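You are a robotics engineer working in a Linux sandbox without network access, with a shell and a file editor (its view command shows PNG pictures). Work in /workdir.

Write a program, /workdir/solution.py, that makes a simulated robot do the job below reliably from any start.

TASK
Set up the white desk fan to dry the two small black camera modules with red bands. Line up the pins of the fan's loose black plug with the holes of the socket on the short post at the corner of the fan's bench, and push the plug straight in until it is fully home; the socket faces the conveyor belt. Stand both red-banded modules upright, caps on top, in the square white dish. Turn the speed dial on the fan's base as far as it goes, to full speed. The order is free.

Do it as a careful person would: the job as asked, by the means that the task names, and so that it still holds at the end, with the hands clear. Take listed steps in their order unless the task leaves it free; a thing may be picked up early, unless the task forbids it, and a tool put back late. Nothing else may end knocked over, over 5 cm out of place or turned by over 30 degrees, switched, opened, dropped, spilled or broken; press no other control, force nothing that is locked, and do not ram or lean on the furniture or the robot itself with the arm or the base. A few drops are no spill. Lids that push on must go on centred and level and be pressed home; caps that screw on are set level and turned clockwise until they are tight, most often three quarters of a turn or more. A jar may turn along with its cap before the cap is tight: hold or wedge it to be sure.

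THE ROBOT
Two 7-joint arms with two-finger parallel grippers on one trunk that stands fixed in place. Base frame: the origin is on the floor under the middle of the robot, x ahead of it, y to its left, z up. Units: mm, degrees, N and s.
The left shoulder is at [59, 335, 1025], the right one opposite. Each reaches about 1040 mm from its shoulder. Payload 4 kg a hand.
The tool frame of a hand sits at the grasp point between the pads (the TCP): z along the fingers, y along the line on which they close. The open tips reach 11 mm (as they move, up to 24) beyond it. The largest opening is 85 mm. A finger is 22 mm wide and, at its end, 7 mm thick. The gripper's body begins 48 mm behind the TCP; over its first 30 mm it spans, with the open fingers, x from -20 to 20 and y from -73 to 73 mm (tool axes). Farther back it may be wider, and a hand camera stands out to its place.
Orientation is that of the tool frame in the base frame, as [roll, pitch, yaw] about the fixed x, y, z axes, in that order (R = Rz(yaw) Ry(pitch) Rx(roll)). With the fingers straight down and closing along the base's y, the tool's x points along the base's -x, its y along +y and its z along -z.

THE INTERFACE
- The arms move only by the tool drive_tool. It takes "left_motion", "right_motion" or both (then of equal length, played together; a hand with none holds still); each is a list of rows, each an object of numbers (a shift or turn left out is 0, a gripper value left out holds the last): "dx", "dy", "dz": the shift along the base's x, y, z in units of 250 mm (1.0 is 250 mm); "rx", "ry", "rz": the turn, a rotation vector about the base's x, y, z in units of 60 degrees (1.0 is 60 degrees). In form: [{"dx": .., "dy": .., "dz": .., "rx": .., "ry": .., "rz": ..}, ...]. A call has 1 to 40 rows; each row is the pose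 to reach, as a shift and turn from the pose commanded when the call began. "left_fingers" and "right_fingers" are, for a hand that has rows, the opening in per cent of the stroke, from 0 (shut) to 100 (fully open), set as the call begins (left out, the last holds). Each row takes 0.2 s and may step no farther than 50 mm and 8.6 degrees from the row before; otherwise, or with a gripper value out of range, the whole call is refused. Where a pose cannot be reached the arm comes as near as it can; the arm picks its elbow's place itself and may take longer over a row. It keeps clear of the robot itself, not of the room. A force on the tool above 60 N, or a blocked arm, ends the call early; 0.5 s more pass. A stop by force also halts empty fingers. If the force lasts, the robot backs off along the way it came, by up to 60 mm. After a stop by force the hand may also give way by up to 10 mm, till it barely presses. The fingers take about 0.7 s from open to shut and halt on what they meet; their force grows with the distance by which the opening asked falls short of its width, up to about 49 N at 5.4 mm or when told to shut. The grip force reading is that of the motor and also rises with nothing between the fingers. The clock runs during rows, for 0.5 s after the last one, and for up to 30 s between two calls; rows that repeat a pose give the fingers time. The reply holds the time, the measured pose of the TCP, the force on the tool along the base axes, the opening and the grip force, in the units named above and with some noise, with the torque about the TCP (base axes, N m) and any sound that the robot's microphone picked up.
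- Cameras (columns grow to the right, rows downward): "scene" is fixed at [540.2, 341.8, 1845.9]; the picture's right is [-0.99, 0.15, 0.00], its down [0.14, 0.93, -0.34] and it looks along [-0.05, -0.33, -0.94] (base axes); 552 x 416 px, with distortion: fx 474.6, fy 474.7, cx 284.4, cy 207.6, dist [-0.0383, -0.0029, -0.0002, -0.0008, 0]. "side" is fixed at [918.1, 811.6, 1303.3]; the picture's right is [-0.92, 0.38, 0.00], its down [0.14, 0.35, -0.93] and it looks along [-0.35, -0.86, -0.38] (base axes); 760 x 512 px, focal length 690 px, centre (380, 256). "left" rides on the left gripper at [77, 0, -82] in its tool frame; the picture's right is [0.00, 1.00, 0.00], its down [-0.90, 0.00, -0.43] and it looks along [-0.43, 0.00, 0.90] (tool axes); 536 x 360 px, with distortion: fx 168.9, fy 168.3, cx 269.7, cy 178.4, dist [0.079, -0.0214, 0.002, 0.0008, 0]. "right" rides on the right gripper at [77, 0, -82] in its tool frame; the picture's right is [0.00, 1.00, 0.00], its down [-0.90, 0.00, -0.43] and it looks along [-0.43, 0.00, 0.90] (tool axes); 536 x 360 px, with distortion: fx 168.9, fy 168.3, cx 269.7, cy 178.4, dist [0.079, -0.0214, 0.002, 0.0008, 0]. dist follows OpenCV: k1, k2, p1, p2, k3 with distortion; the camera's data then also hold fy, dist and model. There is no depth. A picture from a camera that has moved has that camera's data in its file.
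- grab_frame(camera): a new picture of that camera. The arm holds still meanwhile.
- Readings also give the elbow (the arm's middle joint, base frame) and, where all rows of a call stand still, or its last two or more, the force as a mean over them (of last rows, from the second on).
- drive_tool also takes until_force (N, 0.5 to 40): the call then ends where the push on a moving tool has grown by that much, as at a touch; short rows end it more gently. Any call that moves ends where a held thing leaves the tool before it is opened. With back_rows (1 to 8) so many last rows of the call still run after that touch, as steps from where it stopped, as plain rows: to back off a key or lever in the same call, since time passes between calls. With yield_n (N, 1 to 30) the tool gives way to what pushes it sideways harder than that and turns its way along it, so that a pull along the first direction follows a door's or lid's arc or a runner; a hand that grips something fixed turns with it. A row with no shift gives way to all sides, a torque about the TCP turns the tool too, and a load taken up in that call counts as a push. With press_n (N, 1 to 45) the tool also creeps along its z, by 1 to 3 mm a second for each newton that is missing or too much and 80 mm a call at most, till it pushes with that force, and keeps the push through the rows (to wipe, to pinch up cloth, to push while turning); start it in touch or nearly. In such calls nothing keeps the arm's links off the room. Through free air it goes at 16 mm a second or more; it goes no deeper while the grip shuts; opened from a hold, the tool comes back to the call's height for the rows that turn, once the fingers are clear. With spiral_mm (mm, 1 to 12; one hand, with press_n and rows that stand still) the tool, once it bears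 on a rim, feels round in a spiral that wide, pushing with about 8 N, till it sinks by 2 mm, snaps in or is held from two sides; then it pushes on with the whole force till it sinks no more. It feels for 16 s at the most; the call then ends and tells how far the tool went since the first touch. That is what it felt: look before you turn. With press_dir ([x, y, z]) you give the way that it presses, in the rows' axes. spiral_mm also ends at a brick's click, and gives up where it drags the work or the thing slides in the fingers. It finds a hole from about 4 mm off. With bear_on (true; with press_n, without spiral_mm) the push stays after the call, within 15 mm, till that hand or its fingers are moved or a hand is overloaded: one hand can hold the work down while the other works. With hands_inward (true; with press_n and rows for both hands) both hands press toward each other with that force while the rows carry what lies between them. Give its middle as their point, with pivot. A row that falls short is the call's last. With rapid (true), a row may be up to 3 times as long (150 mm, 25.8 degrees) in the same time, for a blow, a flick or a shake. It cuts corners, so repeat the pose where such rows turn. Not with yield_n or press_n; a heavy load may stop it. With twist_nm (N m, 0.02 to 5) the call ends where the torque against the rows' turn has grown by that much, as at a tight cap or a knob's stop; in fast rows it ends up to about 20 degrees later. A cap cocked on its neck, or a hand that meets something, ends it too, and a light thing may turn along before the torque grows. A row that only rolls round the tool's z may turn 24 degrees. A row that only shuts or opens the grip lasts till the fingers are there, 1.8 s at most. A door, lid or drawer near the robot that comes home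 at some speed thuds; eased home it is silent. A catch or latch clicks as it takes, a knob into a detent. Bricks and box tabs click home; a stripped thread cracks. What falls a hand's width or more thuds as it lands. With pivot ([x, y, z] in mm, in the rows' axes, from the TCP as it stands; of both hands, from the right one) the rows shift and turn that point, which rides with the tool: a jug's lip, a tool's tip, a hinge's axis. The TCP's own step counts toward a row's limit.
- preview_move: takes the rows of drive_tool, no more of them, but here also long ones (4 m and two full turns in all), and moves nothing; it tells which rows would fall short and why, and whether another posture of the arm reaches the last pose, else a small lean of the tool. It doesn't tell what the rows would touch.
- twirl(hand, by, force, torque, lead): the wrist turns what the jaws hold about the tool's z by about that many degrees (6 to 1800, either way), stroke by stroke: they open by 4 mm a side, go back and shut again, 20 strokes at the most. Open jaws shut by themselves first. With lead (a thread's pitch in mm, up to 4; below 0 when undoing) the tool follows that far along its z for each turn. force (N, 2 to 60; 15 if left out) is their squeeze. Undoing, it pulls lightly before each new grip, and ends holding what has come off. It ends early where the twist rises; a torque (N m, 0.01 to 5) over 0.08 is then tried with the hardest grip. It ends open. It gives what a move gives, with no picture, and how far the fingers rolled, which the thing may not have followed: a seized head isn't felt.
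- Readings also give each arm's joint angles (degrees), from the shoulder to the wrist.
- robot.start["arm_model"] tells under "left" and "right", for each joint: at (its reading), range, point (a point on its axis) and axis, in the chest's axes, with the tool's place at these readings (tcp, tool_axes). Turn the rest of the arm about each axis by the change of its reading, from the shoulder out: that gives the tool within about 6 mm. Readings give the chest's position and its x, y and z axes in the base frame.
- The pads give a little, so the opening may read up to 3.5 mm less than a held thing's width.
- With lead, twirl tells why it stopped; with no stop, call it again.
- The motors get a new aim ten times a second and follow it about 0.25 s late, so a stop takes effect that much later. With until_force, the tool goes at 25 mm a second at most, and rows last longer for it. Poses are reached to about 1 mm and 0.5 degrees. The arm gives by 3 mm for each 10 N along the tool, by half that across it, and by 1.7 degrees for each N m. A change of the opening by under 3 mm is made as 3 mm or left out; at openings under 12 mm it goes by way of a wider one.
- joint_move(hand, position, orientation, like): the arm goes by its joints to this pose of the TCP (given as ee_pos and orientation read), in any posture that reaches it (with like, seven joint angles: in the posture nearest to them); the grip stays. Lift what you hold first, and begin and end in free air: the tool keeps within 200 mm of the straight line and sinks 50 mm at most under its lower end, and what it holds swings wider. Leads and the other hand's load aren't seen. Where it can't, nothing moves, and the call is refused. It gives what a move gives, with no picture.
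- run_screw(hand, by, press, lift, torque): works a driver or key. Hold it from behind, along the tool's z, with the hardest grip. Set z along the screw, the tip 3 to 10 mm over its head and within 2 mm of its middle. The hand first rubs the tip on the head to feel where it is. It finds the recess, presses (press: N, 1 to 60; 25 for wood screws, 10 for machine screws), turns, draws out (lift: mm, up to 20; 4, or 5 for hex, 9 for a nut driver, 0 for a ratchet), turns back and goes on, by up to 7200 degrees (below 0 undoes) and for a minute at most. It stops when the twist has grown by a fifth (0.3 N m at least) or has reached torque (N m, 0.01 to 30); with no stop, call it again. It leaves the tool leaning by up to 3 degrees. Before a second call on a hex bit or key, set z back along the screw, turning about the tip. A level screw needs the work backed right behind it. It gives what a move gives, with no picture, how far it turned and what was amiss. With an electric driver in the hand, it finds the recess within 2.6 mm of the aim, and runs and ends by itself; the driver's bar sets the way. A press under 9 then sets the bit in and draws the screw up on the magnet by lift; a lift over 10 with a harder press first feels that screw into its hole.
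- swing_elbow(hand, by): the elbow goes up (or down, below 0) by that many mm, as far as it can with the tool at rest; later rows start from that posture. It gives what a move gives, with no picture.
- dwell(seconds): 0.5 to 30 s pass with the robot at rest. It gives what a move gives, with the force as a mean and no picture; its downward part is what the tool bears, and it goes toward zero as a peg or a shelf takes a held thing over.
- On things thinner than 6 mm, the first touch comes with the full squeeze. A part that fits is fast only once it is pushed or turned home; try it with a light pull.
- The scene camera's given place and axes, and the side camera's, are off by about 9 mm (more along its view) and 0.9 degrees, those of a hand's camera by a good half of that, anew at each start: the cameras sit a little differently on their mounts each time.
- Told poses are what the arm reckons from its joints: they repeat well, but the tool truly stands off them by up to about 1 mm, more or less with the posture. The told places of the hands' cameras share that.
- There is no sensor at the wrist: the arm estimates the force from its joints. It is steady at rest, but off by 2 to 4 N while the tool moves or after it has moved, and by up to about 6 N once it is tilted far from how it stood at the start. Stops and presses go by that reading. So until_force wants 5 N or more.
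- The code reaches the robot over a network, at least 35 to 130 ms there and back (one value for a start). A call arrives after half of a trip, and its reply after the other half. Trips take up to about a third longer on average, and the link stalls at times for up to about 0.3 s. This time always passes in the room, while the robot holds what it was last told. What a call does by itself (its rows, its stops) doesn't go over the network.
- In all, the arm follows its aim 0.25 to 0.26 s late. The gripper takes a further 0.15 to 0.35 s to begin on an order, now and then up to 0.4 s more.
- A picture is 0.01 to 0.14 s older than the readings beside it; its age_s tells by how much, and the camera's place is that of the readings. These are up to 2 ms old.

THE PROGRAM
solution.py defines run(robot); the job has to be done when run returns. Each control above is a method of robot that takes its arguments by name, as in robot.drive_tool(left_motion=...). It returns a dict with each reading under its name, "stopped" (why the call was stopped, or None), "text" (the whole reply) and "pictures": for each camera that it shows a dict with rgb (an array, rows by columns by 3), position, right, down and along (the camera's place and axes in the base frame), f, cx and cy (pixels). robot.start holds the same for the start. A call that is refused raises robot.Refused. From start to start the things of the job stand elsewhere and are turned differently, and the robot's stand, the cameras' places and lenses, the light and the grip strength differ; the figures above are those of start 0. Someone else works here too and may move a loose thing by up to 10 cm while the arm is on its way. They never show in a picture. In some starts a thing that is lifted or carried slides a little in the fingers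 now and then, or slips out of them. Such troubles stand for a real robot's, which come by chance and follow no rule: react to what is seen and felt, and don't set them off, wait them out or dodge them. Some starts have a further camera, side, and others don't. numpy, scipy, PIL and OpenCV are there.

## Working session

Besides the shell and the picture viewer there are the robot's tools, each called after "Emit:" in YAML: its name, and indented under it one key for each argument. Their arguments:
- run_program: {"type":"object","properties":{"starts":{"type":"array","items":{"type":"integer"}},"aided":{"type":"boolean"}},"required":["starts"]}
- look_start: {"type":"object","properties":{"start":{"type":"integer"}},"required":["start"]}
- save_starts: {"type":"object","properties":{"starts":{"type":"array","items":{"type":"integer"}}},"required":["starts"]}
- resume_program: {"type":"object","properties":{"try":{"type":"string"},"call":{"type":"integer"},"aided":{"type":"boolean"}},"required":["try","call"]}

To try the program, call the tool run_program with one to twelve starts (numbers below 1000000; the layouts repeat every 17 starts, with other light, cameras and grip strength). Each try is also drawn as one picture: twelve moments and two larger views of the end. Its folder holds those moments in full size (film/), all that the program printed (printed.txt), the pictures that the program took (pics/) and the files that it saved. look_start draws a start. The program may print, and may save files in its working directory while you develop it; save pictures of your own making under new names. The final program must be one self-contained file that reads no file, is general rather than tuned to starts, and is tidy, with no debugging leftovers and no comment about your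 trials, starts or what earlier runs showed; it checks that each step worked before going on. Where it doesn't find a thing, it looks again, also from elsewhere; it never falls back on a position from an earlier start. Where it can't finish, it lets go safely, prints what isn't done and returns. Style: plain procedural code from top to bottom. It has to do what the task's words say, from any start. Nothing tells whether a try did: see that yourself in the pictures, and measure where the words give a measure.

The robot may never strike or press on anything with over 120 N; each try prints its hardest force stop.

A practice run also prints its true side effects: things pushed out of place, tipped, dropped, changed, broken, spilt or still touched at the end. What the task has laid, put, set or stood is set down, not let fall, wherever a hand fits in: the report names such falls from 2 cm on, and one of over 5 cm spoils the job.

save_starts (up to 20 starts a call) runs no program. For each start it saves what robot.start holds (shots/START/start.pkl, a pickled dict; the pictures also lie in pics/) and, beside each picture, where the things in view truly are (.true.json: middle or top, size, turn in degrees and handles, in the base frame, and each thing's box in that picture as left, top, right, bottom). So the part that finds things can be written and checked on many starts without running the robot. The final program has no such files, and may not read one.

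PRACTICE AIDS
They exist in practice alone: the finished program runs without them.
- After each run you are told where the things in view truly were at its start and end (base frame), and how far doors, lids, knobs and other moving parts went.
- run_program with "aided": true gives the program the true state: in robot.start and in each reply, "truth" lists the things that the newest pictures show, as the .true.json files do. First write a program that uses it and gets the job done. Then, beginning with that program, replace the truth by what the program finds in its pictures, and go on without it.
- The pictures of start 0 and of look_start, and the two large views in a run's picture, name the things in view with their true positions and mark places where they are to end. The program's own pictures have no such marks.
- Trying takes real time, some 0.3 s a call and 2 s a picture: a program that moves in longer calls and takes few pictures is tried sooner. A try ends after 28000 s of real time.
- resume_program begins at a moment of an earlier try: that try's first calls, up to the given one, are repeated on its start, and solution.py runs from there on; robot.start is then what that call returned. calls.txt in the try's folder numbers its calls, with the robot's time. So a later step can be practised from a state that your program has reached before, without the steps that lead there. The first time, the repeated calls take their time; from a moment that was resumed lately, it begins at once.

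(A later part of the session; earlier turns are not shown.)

Emit:
run_program:
  starts: [0,1,2,3,4,7,9,13]
  aided: true

```text
start 0: the program ran to its end; ended at 1597 s after 752 calls; force stops 0; side effects: reject module tipped; picture: runs/028_start0/film.png
truly, at the start (base frame, mm): desk fan plug middle [523.0, 122.0, 780.0], turned -83.0 degrees; socket middle [387.0, 34.0, 845.0], turned 135.0 degrees; red-banded reject module middle [672.0, 177.0, 770.0], turned 135.0 degrees; weighing dish top [857.0, 65.0, 763.0], turned 74.0 degrees; red-banded reject module middle [580.0, 226.0, 770.0], turned 135.0 degrees; desk fan speed dial middle [705.0, -98.0, 807.0], turned to 0.0 degrees (shut 0.0, open 120.0); desk fan vanes middle [678.0, -108.0, 1025.0], turned to -0.0 degrees (shut 0.0, open 180.0); round cap middle [580.0, 226.0, 777.0], turned 135.0 degrees; desk fan middle [639.0, -122.0, 959.0], turned 110.0 degrees; desk fan cord middle [507.0, 46.0, 774.0]; round cap middle [672.0, 177.0, 777.0], turned 135.0 degrees
truly, at the end (base frame, mm): desk fan plug middle [486.0, 129.0, 778.0], turned 13.0 degrees; socket middle [387.0, 34.0, 845.0], turned 135.0 degrees; red-banded reject module middle [805.0, 68.0, 777.0], turned -109.0 degrees; weighing dish top [857.0, 65.0, 763.0], turned 74.0 degrees; red-banded reject module middle [580.0, 226.0, 770.0], turned 135.0 degrees; desk fan speed dial middle [705.0, -98.0, 807.0], turned to 120.0 degrees (shut 0.0, open 120.0); desk fan cord middle [518.0, 26.0, 796.0]; round cap middle [580.0, 226.0, 777.0], turned 135.0 degrees; desk fan vanes middle [678.0, -108.0, 1025.0], turned to 0.0 degrees (shut 0.0, open 180.0)
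truly, parts that move: desk fan speed dial turns from 0 (shut) to 120 (open) degrees: 0 at the start, 0 to 120 on the way, 120 at the end; desk fan vanes turns from 0 (shut) to 180 (open) degrees: -0 at the start, -0 to -0 on the way, 0 at the end; belt speed dial turns from 0 (shut) to 180 (open) degrees: 0 at the start, 0 to 0 on the way, 0 at the end
TEST DROP module 10 17 [747. 127. 844.]
stand_modules: the module slipped out of the fingers
TEST DROP module 7 10 [800.  90. 844.]
stand_modules: the module slipped out of the fingers
stand_modules: the hand cannot get at the module
stand_modules: the hand cannot get at the module
stand_modules: the hand cannot get at the module
stand_modules: the hand cannot get at the module
stand_modules: the hand cannot get at the module
TEST DROP plug 24 58 [510. 111. 848.]
plug_in: the pins did not go into the holes
plug_in: the fingers did not close on the plug as planned
plug_in: the fingers did not close on the plug as planned
plug_in: the fingers did not close on the plug as planned
plug_in: the fingers did not close on the plug as planned
plug_in: the fingers did not close on the plug as planned
stand_modules: the hand cannot get at the module
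stand_modules: the hand cannot get at the module
stand_modules: the hand cannot get at the module
plug_in: the fingers did not close on the plug as planned
plug_in: the fingers did not close on the plug as planned
plug_in: the fingers did not close on the plug as planned
Not done: the two modules standing in the dish; the plug fully home in the socket

start 1: the program ran to its end; ended at 719 s after 328 calls; force stops 0; side effects: none; picture: runs/028_start1/film.png
truly, at the start (base frame, mm): desk fan plug middle [471.0, 127.0, 781.0], turned 100.0 degrees; socket middle [352.0, -1.0, 845.0], turned 135.0 degrees; red-banded reject module middle [636.0, 141.0, 770.0], turned 135.0 degrees; weighing dish top [863.0, 15.0, 763.0], turned 87.0 degrees; red-banded reject module middle [544.0, 191.0, 770.0], turned 135.0 degrees; desk fan speed dial middle [669.0, -133.0, 807.0], turned to 0.0 degrees (shut 0.0, open 120.0); desk fan vanes middle [643.0, -143.0, 1025.0], turned to -0.0 degrees (shut 0.0, open 180.0); desk fan middle [604.0, -157.0, 959.0], turned 110.0 degrees; round cap middle [544.0, 191.0, 777.0], turned 135.0 degrees; desk fan cord middle [549.0, 47.0, 768.0]; round cap middle [636.0, 141.0, 777.0], turned 135.0 degrees
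truly, at the end (base frame, mm): desk fan plug middle [362.0, 8.0, 845.0], turned 134.0 degrees; socket middle [352.0, -1.0, 845.0], turned 135.0 degrees; red-banded reject module middle [854.0, 16.0, 774.0], turned 159.0 degrees; weighing dish top [863.0, 15.0, 763.0], turned 87.0 degrees; red-banded reject module middle [888.0, -3.0, 774.0], turned -112.0 degrees; desk fan speed dial middle [669.0, -133.0, 807.0], turned to 120.0 degrees (shut 0.0, open 120.0); desk fan cord middle [461.0, 0.0, 770.0]; desk fan vanes middle [642.0, -143.0, 1025.0], turned to 301505.0 degrees (shut 0.0, open 180.0)
truly, parts that move: desk fan speed dial turns from 0 (shut) to 120 (open) degrees: 0 at the start, 0 to 120 on the way, 120 at the end; desk fan vanes turns from 0 (shut) to 180 (open) degrees: -0 at the start, -0 to 301505 on the way, 301505 at the end; belt speed dial turns from 0 (shut) to 180 (open) degrees: 0 at the start, 0 to 0 on the way, 0 at the end; belt main switch turns from 0 (shut) to 90 (open) degrees: 0 at the start, 0 to 0 on the way, 0 at the end; emergency stop knob slides from 0 (shut) to 7 (open) mm: 0 at the start, 0 to 0 on the way, 0 at the end
TEST DROP module 20 21 [832.  28. 846.]
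stand_modules: the module slipped out of the fingers
TEST DROP module 20 31 [743.  78. 845.]
stand_modules: the module slipped out of the fingers
TEST DROP plug 11 24 [472. 111. 843.]
plug_in: the plug slipped out of the fingers
All done.

start 2: the program ran to its end; ended at 613 s after 290 calls; force stops 0; side effects: none; picture: runs/028_start2/film.png
truly, at the start (base frame, mm): desk fan plug middle [567.0, 129.0, 781.0], turned -47.0 degrees; socket middle [423.0, -1.0, 845.0], turned 135.0 degrees; red-banded reject module middle [707.0, 141.0, 770.0], turned 135.0 degrees; weighing dish top [855.0, 32.0, 763.0], turned 0.0 degrees; red-banded reject module middle [615.0, 191.0, 770.0], turned 135.0 degrees; desk fan speed dial middle [740.0, -133.0, 807.0], turned to 0.0 degrees (shut 0.0, open 120.0); desk fan vanes middle [713.0, -143.0, 1025.0], turned to -0.0 degrees (shut 0.0, open 180.0); desk fan middle [674.0, -157.0, 959.0], turned 110.0 degrees
truly, at the end (base frame, mm): desk fan plug middle [433.0, 8.0, 845.0], turned 135.0 degrees; socket middle [423.0, -1.0, 845.0], turned 135.0 degrees; red-banded reject module middle [847.0, 41.0, 774.0], turned 137.0 degrees; weighing dish top [855.0, 32.0, 763.0], turned 0.0 degrees; red-banded reject module middle [875.0, 16.0, 774.0], turned 155.0 degrees; desk fan speed dial middle [740.0, -133.0, 807.0], turned to 120.0 degrees (shut 0.0, open 120.0)
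truly, parts that move: desk fan speed dial turns from 0 (shut) to 120 (open) degrees: 0 at the start, 0 to 120 on the way, 120 at the end; desk fan vanes turns from 0 (shut) to 180 (open) degrees: -0 at the start, -0 to 299476 on the way, 299476 at the end; belt speed dial turns from 0 (shut) to 180 (open) degrees: 0 at the start, 0 to 0 on the way, 0 at the end; tester hood turns from 0 (shut) to 105 (open) degrees: -0 at the start, -0 to -0 on the way, -0 at the end
TEST DROP module 8 16 [748. 104. 845.]
stand_modules: the module slipped out of the fingers
TEST DROP module 10 11 [829.  46. 846.]
stand_modules: the module slipped out of the fingers
TEST DROP plug 36 53 [545.  78. 847.]
plug_in: the plug slipped out of the fingers
All done.

start 3: the program ran to its end; ended at 1795 s after 730 calls; force stops 0; side effects: reject module tipped; picture: runs/028_start3/film.png
truly, at the start (base frame, mm): desk fan plug middle [494.0, 99.0, 779.0], turned -100.0 degrees; socket middle [352.0, -1.0, 845.0], turned 135.0 degrees; red-banded reject module middle [636.0, 141.0, 770.0], turned 135.0 degrees; weighing dish top [830.0, 6.0, 763.0], turned 118.0 degrees; red-banded reject module middle [544.0, 191.0, 770.0], turned 135.0 degrees; desk fan speed dial middle [669.0, -133.0, 807.0], turned to 0.0 degrees (shut 0.0, open 120.0); desk fan vanes middle [643.0, -143.0, 1025.0], turned to -0.0 degrees (shut 0.0, open 180.0); desk fan middle [604.0, -157.0, 959.0], turned 110.0 degrees; round cap middle [544.0, 191.0, 777.0], turned 135.0 degrees; desk fan cord middle [482.0, 28.0, 773.0]; round cap middle [636.0, 141.0, 777.0], turned 135.0 degrees
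truly, at the end (base frame, mm): desk fan plug middle [393.0, 15.0, 778.0], turned 134.0 degrees; socket middle [352.0, -1.0, 845.0], turned 135.0 degrees; red-banded reject module middle [825.0, 30.0, 777.0], turned -159.0 degrees; weighing dish top [830.0, 6.0, 763.0], turned 118.0 degrees; red-banded reject module middle [544.0, 191.0, 770.0], turned 135.0 degrees; desk fan speed dial middle [669.0, -133.0, 807.0], turned to 119.8 degrees (shut 0.0, open 120.0); desk fan cord middle [494.0, 8.0, 813.0]; round cap middle [544.0, 191.0, 777.0], turned 135.0 degrees; desk fan middle [603.0, -157.0, 959.0], turned 110.0 degrees; desk fan vanes middle [642.0, -143.0, 1025.0], turned to -0.0 degrees (shut 0.0, open 180.0)
truly, parts that move: desk fan speed dial turns from 0 (shut) to 120 (open) degrees: 0 at the start, 0 to 120 on the way, 119.8 at the end; desk fan vanes turns from 0 (shut) to 180 (open) degrees: -0 at the start, -0 to -0 on the way, -0 at the end; belt speed dial turns from 0 (shut) to 180 (open) degrees: 0 at the start, 0 to 0 on the way, 0 at the end; belt main switch turns from 0 (shut) to 90 (open) degrees: 0 at the start, 0 to 0 on the way, 0 at the end; belt stop button slides from 0 (shut) to 4 (open) mm: -0 at the start, -0 to -0 on the way, -0 at the end; emergency stop knob slides from 0 (shut) to 7 (open) mm: 0 at the start, 0 to 0 on the way, 0 at the end
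TEST DROP module 15 19 [770.  48. 844.]
stand_modules: the module slipped out of the fingers
stand_modules: the hand cannot get at the module
stand_modules: the hand cannot get at the module
stand_modules: the hand cannot get at the module
stand_modules: the hand cannot get at the module
stand_modules: the hand cannot get at the module
stand_modules: the hand cannot get at the module
TEST DROP plug 22 59 [474.  79. 847.]
plug_in: the plug is not in the socket
plug_in: the fingers did not close on the plug as planned
plug_in: the fingers did not close on the plug as planned
plug_in: the fingers did not close on the plug as planned
plug_in: the fingers did not close on the plug as planned
plug_in: the fingers did not close on the plug as planned
stand_modules: the hand cannot get at the module
stand_modules: the hand cannot get at the module
stand_modules: the hand cannot get at the module
plug_in: the fingers did not close on the plug as planned
plug_in: the fingers did not close on the plug as planned
plug_in: the fingers did not close on the plug as planned
Not done: the two modules standing in the dish; the plug fully home in the socket

start 4: the program ran to its end; ended at 749 s after 334 calls; force stops 0; side effects: none; picture: runs/028_start4/film.png
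truly, at the start (base frame, mm): desk fan plug middle [724.0, 90.0, 778.0], turned -159.0 degrees; socket middle [352.0, -1.0, 845.0], turned 135.0 degrees; red-banded reject module middle [636.0, 141.0, 770.0], turned 135.0 degrees; weighing dish top [882.0, -59.0, 763.0], turned -152.0 degrees; red-banded reject module middle [544.0, 191.0, 770.0], turned 135.0 degrees; desk fan speed dial middle [669.0, -133.0, 807.0], turned to 0.0 degrees (shut 0.0, open 120.0); desk fan vanes middle [643.0, -143.0, 1025.0], turned to -0.0 degrees (shut 0.0, open 180.0); round cap middle [544.0, 191.0, 777.0], turned 135.0 degrees; desk fan middle [604.0, -157.0, 959.0], turned 110.0 degrees; round cap middle [636.0, 141.0, 777.0], turned 135.0 degrees
truly, at the end (base frame, mm): desk fan plug middle [362.0, 8.0, 845.0], turned 136.0 degrees; socket middle [352.0, -1.0, 845.0], turned 135.0 degrees; red-banded reject module middle [859.0, -32.0, 774.0], turned 145.0 degrees; weighing dish top [882.0, -59.0, 763.0], turned -152.0 degrees; red-banded reject module middle [900.0, -63.0, 774.0], turned -92.0 degrees; desk fan speed dial middle [669.0, -132.0, 807.0], turned to 120.0 degrees (shut 0.0, open 120.0); desk fan cord middle [458.0, 1.0, 772.0]; desk fan vanes middle [642.0, -142.0, 1025.0], turned to 305588.2 degrees (shut 0.0, open 180.0)
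truly, parts that move: desk fan speed dial turns from 0 (shut) to 120 (open) degrees: 0 at the start, 0 to 120 on the way, 120 at the end; desk fan vanes turns from 0 (shut) to 180 (open) degrees: -0 at the start, -0 to 305588 on the way, 305588 at the end; belt speed dial turns from 0 (shut) to 180 (open) degrees: 0 at the start, 0 to 0 on the way, 0 at the end; emergency stop knob slides from 0 (shut) to 7 (open) mm: 0 at the start, 0 to 0 on the way, 0 at the end; belt main switch turns from 0 (shut) to 90 (open) degrees: 0 at the start, 0 to 0 on the way, 0 at the end
TEST DROP module 22 25 [840. -18. 848.]
stand_modules: the module slipped out of the fingers
TEST DROP module 17 33 [698.  84. 841.]
stand_modules: the module slipped out of the fingers
TEST DROP plug 25 34 [543. 152. 842.]
plug_in: the plug slipped out of the fingers
All done.

start 7: the program ran to its end; ended at 2362 s after 948 calls; force stops 0; side effects: reject module tipped; picture: runs/028_start7/film.png
truly, at the start (base frame, mm): desk fan plug middle [709.0, 100.0, 780.0], turned 68.0 degrees; socket middle [387.0, 34.0, 845.0], turned 135.0 degrees; red-banded reject module middle [672.0, 177.0, 770.0], turned 135.0 degrees; weighing dish top [990.0, -17.0, 763.0], turned 115.0 degrees; red-banded reject module middle [580.0, 226.0, 770.0], turned 135.0 degrees; desk fan speed dial middle [705.0, -98.0, 807.0], turned to 0.0 degrees (shut 0.0, open 120.0); desk fan vanes middle [678.0, -108.0, 1025.0], turned to -0.0 degrees (shut 0.0, open 180.0); desk fan middle [639.0, -122.0, 959.0], turned 110.0 degrees
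truly, at the end (base frame, mm): desk fan plug middle [397.0, 43.0, 845.0], turned 135.0 degrees; socket middle [387.0, 34.0, 845.0], turned 135.0 degrees; red-banded reject module middle [609.0, 226.0, 773.0], turned 153.0 degrees; weighing dish top [990.0, -17.0, 763.0], turned 115.0 degrees; red-banded reject module middle [581.0, 228.0, 770.0], turned 135.0 degrees; desk fan speed dial middle [705.0, -98.0, 807.0], turned to 120.0 degrees (shut 0.0, open 120.0)
truly, parts that move: desk fan speed dial turns from 0 (shut) to 120 (open) degrees: 0 at the start, 0 to 120 on the way, 120 at the end; desk fan vanes turns from 0 (shut) to 180 (open) degrees: -0 at the start, -0 to 2.57019e+06 on the way, 2.57019e+06 at the end; belt speed dial turns from 0 (shut) to 180 (open) degrees: 0 at the start, 0 to 0 on the way, 0 at the end; emergency stop knob slides from 0 (shut) to 7 (open) mm: 0 at the start, 0 to 0 on the way, 0 at the end; belt main switch turns from 0 (shut) to 90 (open) degrees: 0 at the start, 0 to 0 on the way, 0 at the end
TEST DROP module 20 29 [871.  74. 846.]
stand_modules: the module slipped out of the fingers
TEST DROP module 22 30 [654. 217. 845.]
stand_modules: the module slipped out of the fingers
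stand_modules: the hand met something on its way to the module
stand_modules: the hand met something on its way to the module
stand_modules: the hand met something on its way to the module
stand_modules: the hand met something on its way to the module
stand_modules: the hand met something on its way to the module
TEST DROP plug 15 31 [539. 112. 847.]
plug_in: the plug slipped out of the fingers
stand_modules: the hand cannot get at the module
stand_modules: the hand cannot get at the module
stand_modules: the hand cannot get at the module
Not done: the two modules standing in the dish

start 9: the program ran to its end; ended at 853 s after 426 calls; force stops 0; side effects: none; picture: runs/028_start9/film.png
truly, at the start (base frame, mm): desk fan plug middle [537.0, 172.0, 780.0], turned -107.0 degrees; socket middle [352.0, 69.0, 845.0], turned 135.0 degrees; red-banded reject module middle [636.0, 212.0, 770.0], turned 135.0 degrees; weighing dish top [809.0, 74.0, 763.0], turned 54.0 degrees; red-banded reject module middle [544.0, 262.0, 770.0], turned 135.0 degrees; desk fan speed dial middle [669.0, -63.0, 807.0], turned to 0.0 degrees (shut 0.0, open 120.0); desk fan vanes middle [643.0, -72.0, 1025.0], turned to -0.0 degrees (shut 0.0, open 180.0); desk fan middle [604.0, -87.0, 959.0], turned 110.0 degrees; desk fan cord middle [497.0, 105.0, 774.0]; round cap middle [544.0, 262.0, 777.0], turned 135.0 degrees
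truly, at the end (base frame, mm): desk fan plug middle [362.0, 79.0, 845.0], turned 135.0 degrees; socket middle [352.0, 69.0, 845.0], turned 135.0 degrees; red-banded reject module middle [793.0, 85.0, 774.0], turned -10.0 degrees; weighing dish top [809.0, 73.0, 763.0], turned 55.0 degrees; red-banded reject module middle [829.0, 64.0, 774.0], turned 135.0 degrees; desk fan speed dial middle [669.0, -62.0, 807.0], turned to 120.0 degrees (shut 0.0, open 120.0); desk fan cord middle [464.0, 66.0, 791.0]; desk fan middle [603.0, -86.0, 959.0], turned 110.0 degrees; desk fan vanes middle [642.0, -72.0, 1025.0], turned to 306471.0 degrees (shut 0.0, open 180.0); round cap middle [793.0, 85.0, 781.0], turned -10.0 degrees; weighing dish middle [809.0, 73.0, 780.0], turned 55.0 degrees
truly, parts that move: desk fan speed dial turns from 0 (shut) to 120 (open) degrees: 0 at the start, 0 to 120 on the way, 120 at the end; desk fan vanes turns from 0 (shut) to 180 (open) degrees: -0 at the start, -0 to 306471 on the way, 306471 at the end; belt speed dial turns from 0 (shut) to 180 (open) degrees: 0 at the start, 0 to 0 on the way, 0 at the end; belt main switch turns from 0 (shut) to 90 (open) degrees: 0 at the start, 0 to 0 on the way, 0 at the end; emergency stop knob slides from 0 (shut) to 7 (open) mm: 0 at the start, 0 to 0 on the way, 0 at the end; belt stop button slides from 0 (shut) to 4 (open) mm: -0 at the start, -0 to -0 on the way, -0 at the end; belt start button slides from 0 (shut) to 4 (open) mm: -0 at the start, -0 to -0 on the way, -0 at the end
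TEST DROP module 13 18 [737. 131. 842.]
stand_modules: the module slipped out of the fingers
TEST DROP module 16 35 [654. 203. 849.]
stand_modules: the module slipped out of the fingers
TEST DROP plug 25 67 [473. 148. 848.]
plug_in: the plug is not in the socket
All done.

start 13: the program ran to its end; ended at 684 s after 301 calls; force stops 0; side effects: none; picture: runs/028_start13/film.png
truly, at the start (base frame, mm): desk fan plug middle [487.0, 166.0, 781.0], turned 70.0 degrees; socket middle [387.0, 34.0, 845.0], turned 135.0 degrees; red-banded reject module middle [672.0, 177.0, 770.0], turned 135.0 degrees; weighing dish top [999.0, -39.0, 763.0], turned 121.0 degrees; red-banded reject module middle [580.0, 226.0, 770.0], turned 135.0 degrees; desk fan speed dial middle [705.0, -98.0, 807.0], turned to 0.0 degrees (shut 0.0, open 120.0); desk fan vanes middle [678.0, -108.0, 1025.0], turned to -0.0 degrees (shut 0.0, open 180.0); desk fan middle [639.0, -122.0, 959.0], turned 110.0 degrees; round cap middle [580.0, 226.0, 777.0], turned 135.0 degrees; desk fan cord middle [547.0, 73.0, 788.0]
truly, at the end (base frame, mm): desk fan plug middle [397.0, 44.0, 845.0], turned 136.0 degrees; socket middle [387.0, 34.0, 845.0], turned 135.0 degrees; red-banded reject module middle [955.0, -48.0, 774.0], turned 109.0 degrees; weighing dish top [999.0, -39.0, 763.0], turned 121.0 degrees; red-banded reject module middle [981.0, -27.0, 774.0], turned 172.0 degrees; desk fan speed dial middle [705.0, -98.0, 807.0], turned to 120.0 degrees (shut 0.0, open 120.0); desk fan cord middle [490.0, 24.0, 782.0]
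truly, parts that move: desk fan speed dial turns from 0 (shut) to 120 (open) degrees: 0 at the start, 0 to 120 on the way, 120 at the end; desk fan vanes turns from 0 (shut) to 180 (open) degrees: -0 at the start, -0 to 323884 on the way, 323884 at the end; belt speed dial turns from 0 (shut) to 180 (open) degrees: 0 at the start, 0 to 0 on the way, 0 at the end; belt main switch turns from 0 (shut) to 90 (open) degrees: 0 at the start, 0 to 0 on the way, 0 at the end; tester hood turns from 0 (shut) to 105 (open) degrees: -0 at the start, -0 to -0 on the way, -0 at the end; emergency stop knob slides from 0 (shut) to 7 (open) mm: 0 at the start, 0 to 0 on the way, 0 at the end
TEST DROP module 13 29 [772. 104. 846.]
stand_modules: the module slipped out of the fingers
TEST DROP module 16 19 [928. -12. 846.]
stand_modules: the module slipped out of the fingers
TEST DROP plug 13 29 [504. 123. 847.]
plug_in: the plug slipped out of the fingers
All done.
```

```bash
cd /workdir && for s in 0 3 9; do echo == $s; sed -n '/TEST DROP plug/,$p' runs/028_start$s/dbg.txt | grep -v "module\|calibrate\|fit_fan\|fit_dish\|plug_places\|pick_up" | cut -c1-175 | sed 's/stopped in row.*asked;//' | head -22; done
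```

```text
== 0
273 t=626 PRINT TEST DROP plug 24 58 [510. 111. 848.]
305 t=655 drive_tool STOP    [434.1  79.5 851.4] [ 2.1  2.4 -0.7] 35.9
307 t=658 drive_tool   ['the left tool went since the first touch: [-0.7, 0.5, 6.2]'] [433.6  79.9 857.5] [ 7.5  3.1 -0.9] 35.9
315 t=685 push_in False ((23.80269584200789), ([ 0.7 ,  7.76, 23.73]), False)
315 t=685 PRINT plug_in: the pins did not go into the holes
348 t=718 drive_tool STOP    [518.1 121.2 817.6] [ 0.8  0.6 -0.1] 36.3
349 t=719 drive_tool STOP    [518.4 121.  817.6] [0.7 0.  0.1] 36.3
349 t=720 lower_to 10.771470633594276 
355 t=731 plug_seen_in_socket False ((0.672634), (0.74279726))
384 t=778 fit_plug <[494.6 130.4 781. ] yaw 2 z [-0.94, -0.02, 0.33]> (([0.05]), (0.0), ([126.52, 126.84, 326.94, 320.91]))
390 t=793 fit_plug <[494.4 130.5 781.3] yaw 2 z [-0.94, -0.02, 0.33]> (([0.05]), (0.0012883717), ([309.04, 310.03, 657.3 , 641.62]))
390 t=793 yaw_to_socket 123.57429696611098 
390 t=793 plan_plugging False 
390 t=793 yaw_to_socket 123.57429696611098 
390 t=793 plan_relay True 
395 t=804 still_there True [0.29]
397 t=810 PRINT plug_in: the fingers did not close on the plug as planned
416 t=846 fit_plug <[491.6 129.8 780.9] yaw 5 z [-0.94, -0.07, 0.33]> (([0.05]), (3.91515e-06), ([147.85, 414.21, 382.06, 372.88]))
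424 t=866 fit_plug <[491.7 129.8 781.2] yaw 5 z [-0.94, -0.07, 0.33]> (([0.05]), (0.00097493466), ([315.43, 620.68, 698.53, 692.76]))
424 t=866 yaw_to_socket 121.45976867794525 
424 t=866 plan_plugging False 
424 t=866 yaw_to_socket 121.45976867794525 
== 3
262 t=625 PRINT TEST DROP plug 22 59 [474.  79. 847.]
297 t=656 drive_tool STOP   [392.2  39.3 851. ] [ 3.8  2.  -1.5] 37.2
314 t=683 push_in True ((10.819054535289704), ([ 0.97,  1.86, -4.17]), False)
320 t=699 plug_seen_in_socket False ((0.88800734), (0.99340653))
320 t=699 PRINT plug_in: the plug is not in the socket
323 t=702 plug_seen_in_socket False ((0.88753694), (0.99250484))
355 t=756 fit_plug <[390.5  11.  787.2] yaw -238 z [-0.23, -0.52, 0.82]> (([0.07]), (0.00233795), ([266.75, 304.4 , 343.66, 350.78]))
362 t=769 fit_plug <[390.4  11.2 787. ] yaw -240 z [-0.27, -0.5, 0.82]> (([0.08]), (0.0012759966), ([499.96, 499.43, 636.8 , 657.36]))
362 t=769 yaw_to_socket 6.063232535748 
362 t=769 plan_plugging False 
362 t=769 yaw_to_socket 6.063232535748 
362 t=769 plan_relay True 
366 t=802 still_there True [0.1]
368 t=809 PRINT plug_in: the fingers did not close on the plug as planned
386 t=848 fit_plug <[390.1  11.1 787.1] yaw -236 z [-0.24, -0.54, 0.81]> (([0.07]), (0.0), ([245.99, 284.13, 320.53, 329.75]))
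393 t=862 fit_plug <[390.1  11.3 786.5] yaw -239 z [-0.3, -0.5, 0.81]> (([0.08]), (0.005037011), ([556.48, 559.17, 722.76, 735.23]))
393 t=862 yaw_to_socket 5.495801253643208 
393 t=862 plan_plugging False 
393 t=862 yaw_to_socket 5.495801253643208 
393 t=862 plan_relay True 
397 t=897 still_there True [0.1]
399 t=903 PRINT plug_in: the fingers did not close on the plug as planned
== 9
206 t=451 PRINT TEST DROP plug 25 67 [473. 148. 848.]
256 t=498 push_in True ((8.804966027224854), ([-0.62,  0.59, -4.  ]), False)
261 t=505 plug_seen_in_socket False ((0.6848781), (0.75937915))
261 t=505 PRINT plug_in: the plug is not in the socket
264 t=508 plug_seen_in_socket False ((0.67741084), (0.7526453))
294 t=553 fit_plug <[391.2  75.4 784.9] yaw -240 z [-0.51, -0.29, 0.81]> (([0.05]), (0.0), ([236.81, 260.41, 287.23, 334.29]))
304 t=582 fit_plug <[391.9  75.4 783.6] yaw -241 z [-0.54, -0.3, 0.78]> (([0.06]), (0.04854285), ([392.3 , 437.93, 476.88, 571.17]))
304 t=582 yaw_to_socket 16.62690135603438 
304 t=582 plan_plugging False 
304 t=582 yaw_to_socket 16.62690135603438 
304 t=582 plan_relay True 
309 t=610 still_there True [0.11]
316 t=624 drive_tool STOP    [488.3 238.4 800.9] [ 0.8 -1.   0.6] 36.5
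316 t=626 lower_to 0.8339919775756925 
319 t=632 relay [485.  246.  784.5] 
329 t=657 fit_plug <[486.  233.9 787. ] yaw 39 z [-0.28, 0.32, 0.91]> (([0.03]), (0.0), ([113.68, 370.85, 194.58, 353.95]))
337 t=677 fit_plug <[486.  233.7 786.8] yaw 39 z [-0.13, 0.44, 0.89]> (([0.04]), (0.0), ([416.17, 417.29, 547.95, 548.88]))
337 t=677 yaw_to_socket 100.64328549657915 
337 t=677 plan_plugging True 
340 t=684 still_there True [0.03]
349 t=702 drive_tool STOP   [391.7 111.1 850.6] [ 1.  -0.4  0.5] 36.0
351 t=706 drive_tool STOP stopped in row 3 (left hand): it sank and bears again, or is held from two sides; the ['the left tool went since the first touch: [-4.1, -6.2, 3.0]']
```

```bash
cd /workdir && cat build.sh && wc -l src/*.py && ls runs | tail -30
```

```text
cd /workdir; cat src/[a-k]_*.py src/z_run.py "$@" | python -c "
import sys,re
s=sys.stdin.read()
s=re.sub(r'\n+# -{20,}', lambda m:'\n\n\n'+m.group(0).lstrip('\n'), s)
open('solution.py','w').write(s)"
  130 src/a_head.py
  309 src/b_arm.py
  195 src/c_vision.py
   38 src/d_views.py
  132 src/e_find.py
  146 src/f_small.py
  140 src/g_look.py
  156 src/h_hand.py
  130 src/i_modules.py
  177 src/j_plug.py
   51 src/k_dial.py
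   52 src/z_run.py
 1656 total
024_start38
025_start33
025_start34
025_start35
025_start36
025_start41
025_start46
025_start47
025_start55
026_start47
027_start37
027_start39
027_start40
027_start42
027_start43
027_start44
027_start45
027_start47
027_start48
027_start49
027_start58
027_start64
028_start0
028_start1
028_start13
028_start2
028_start3
028_start4
028_start7
028_start9
```

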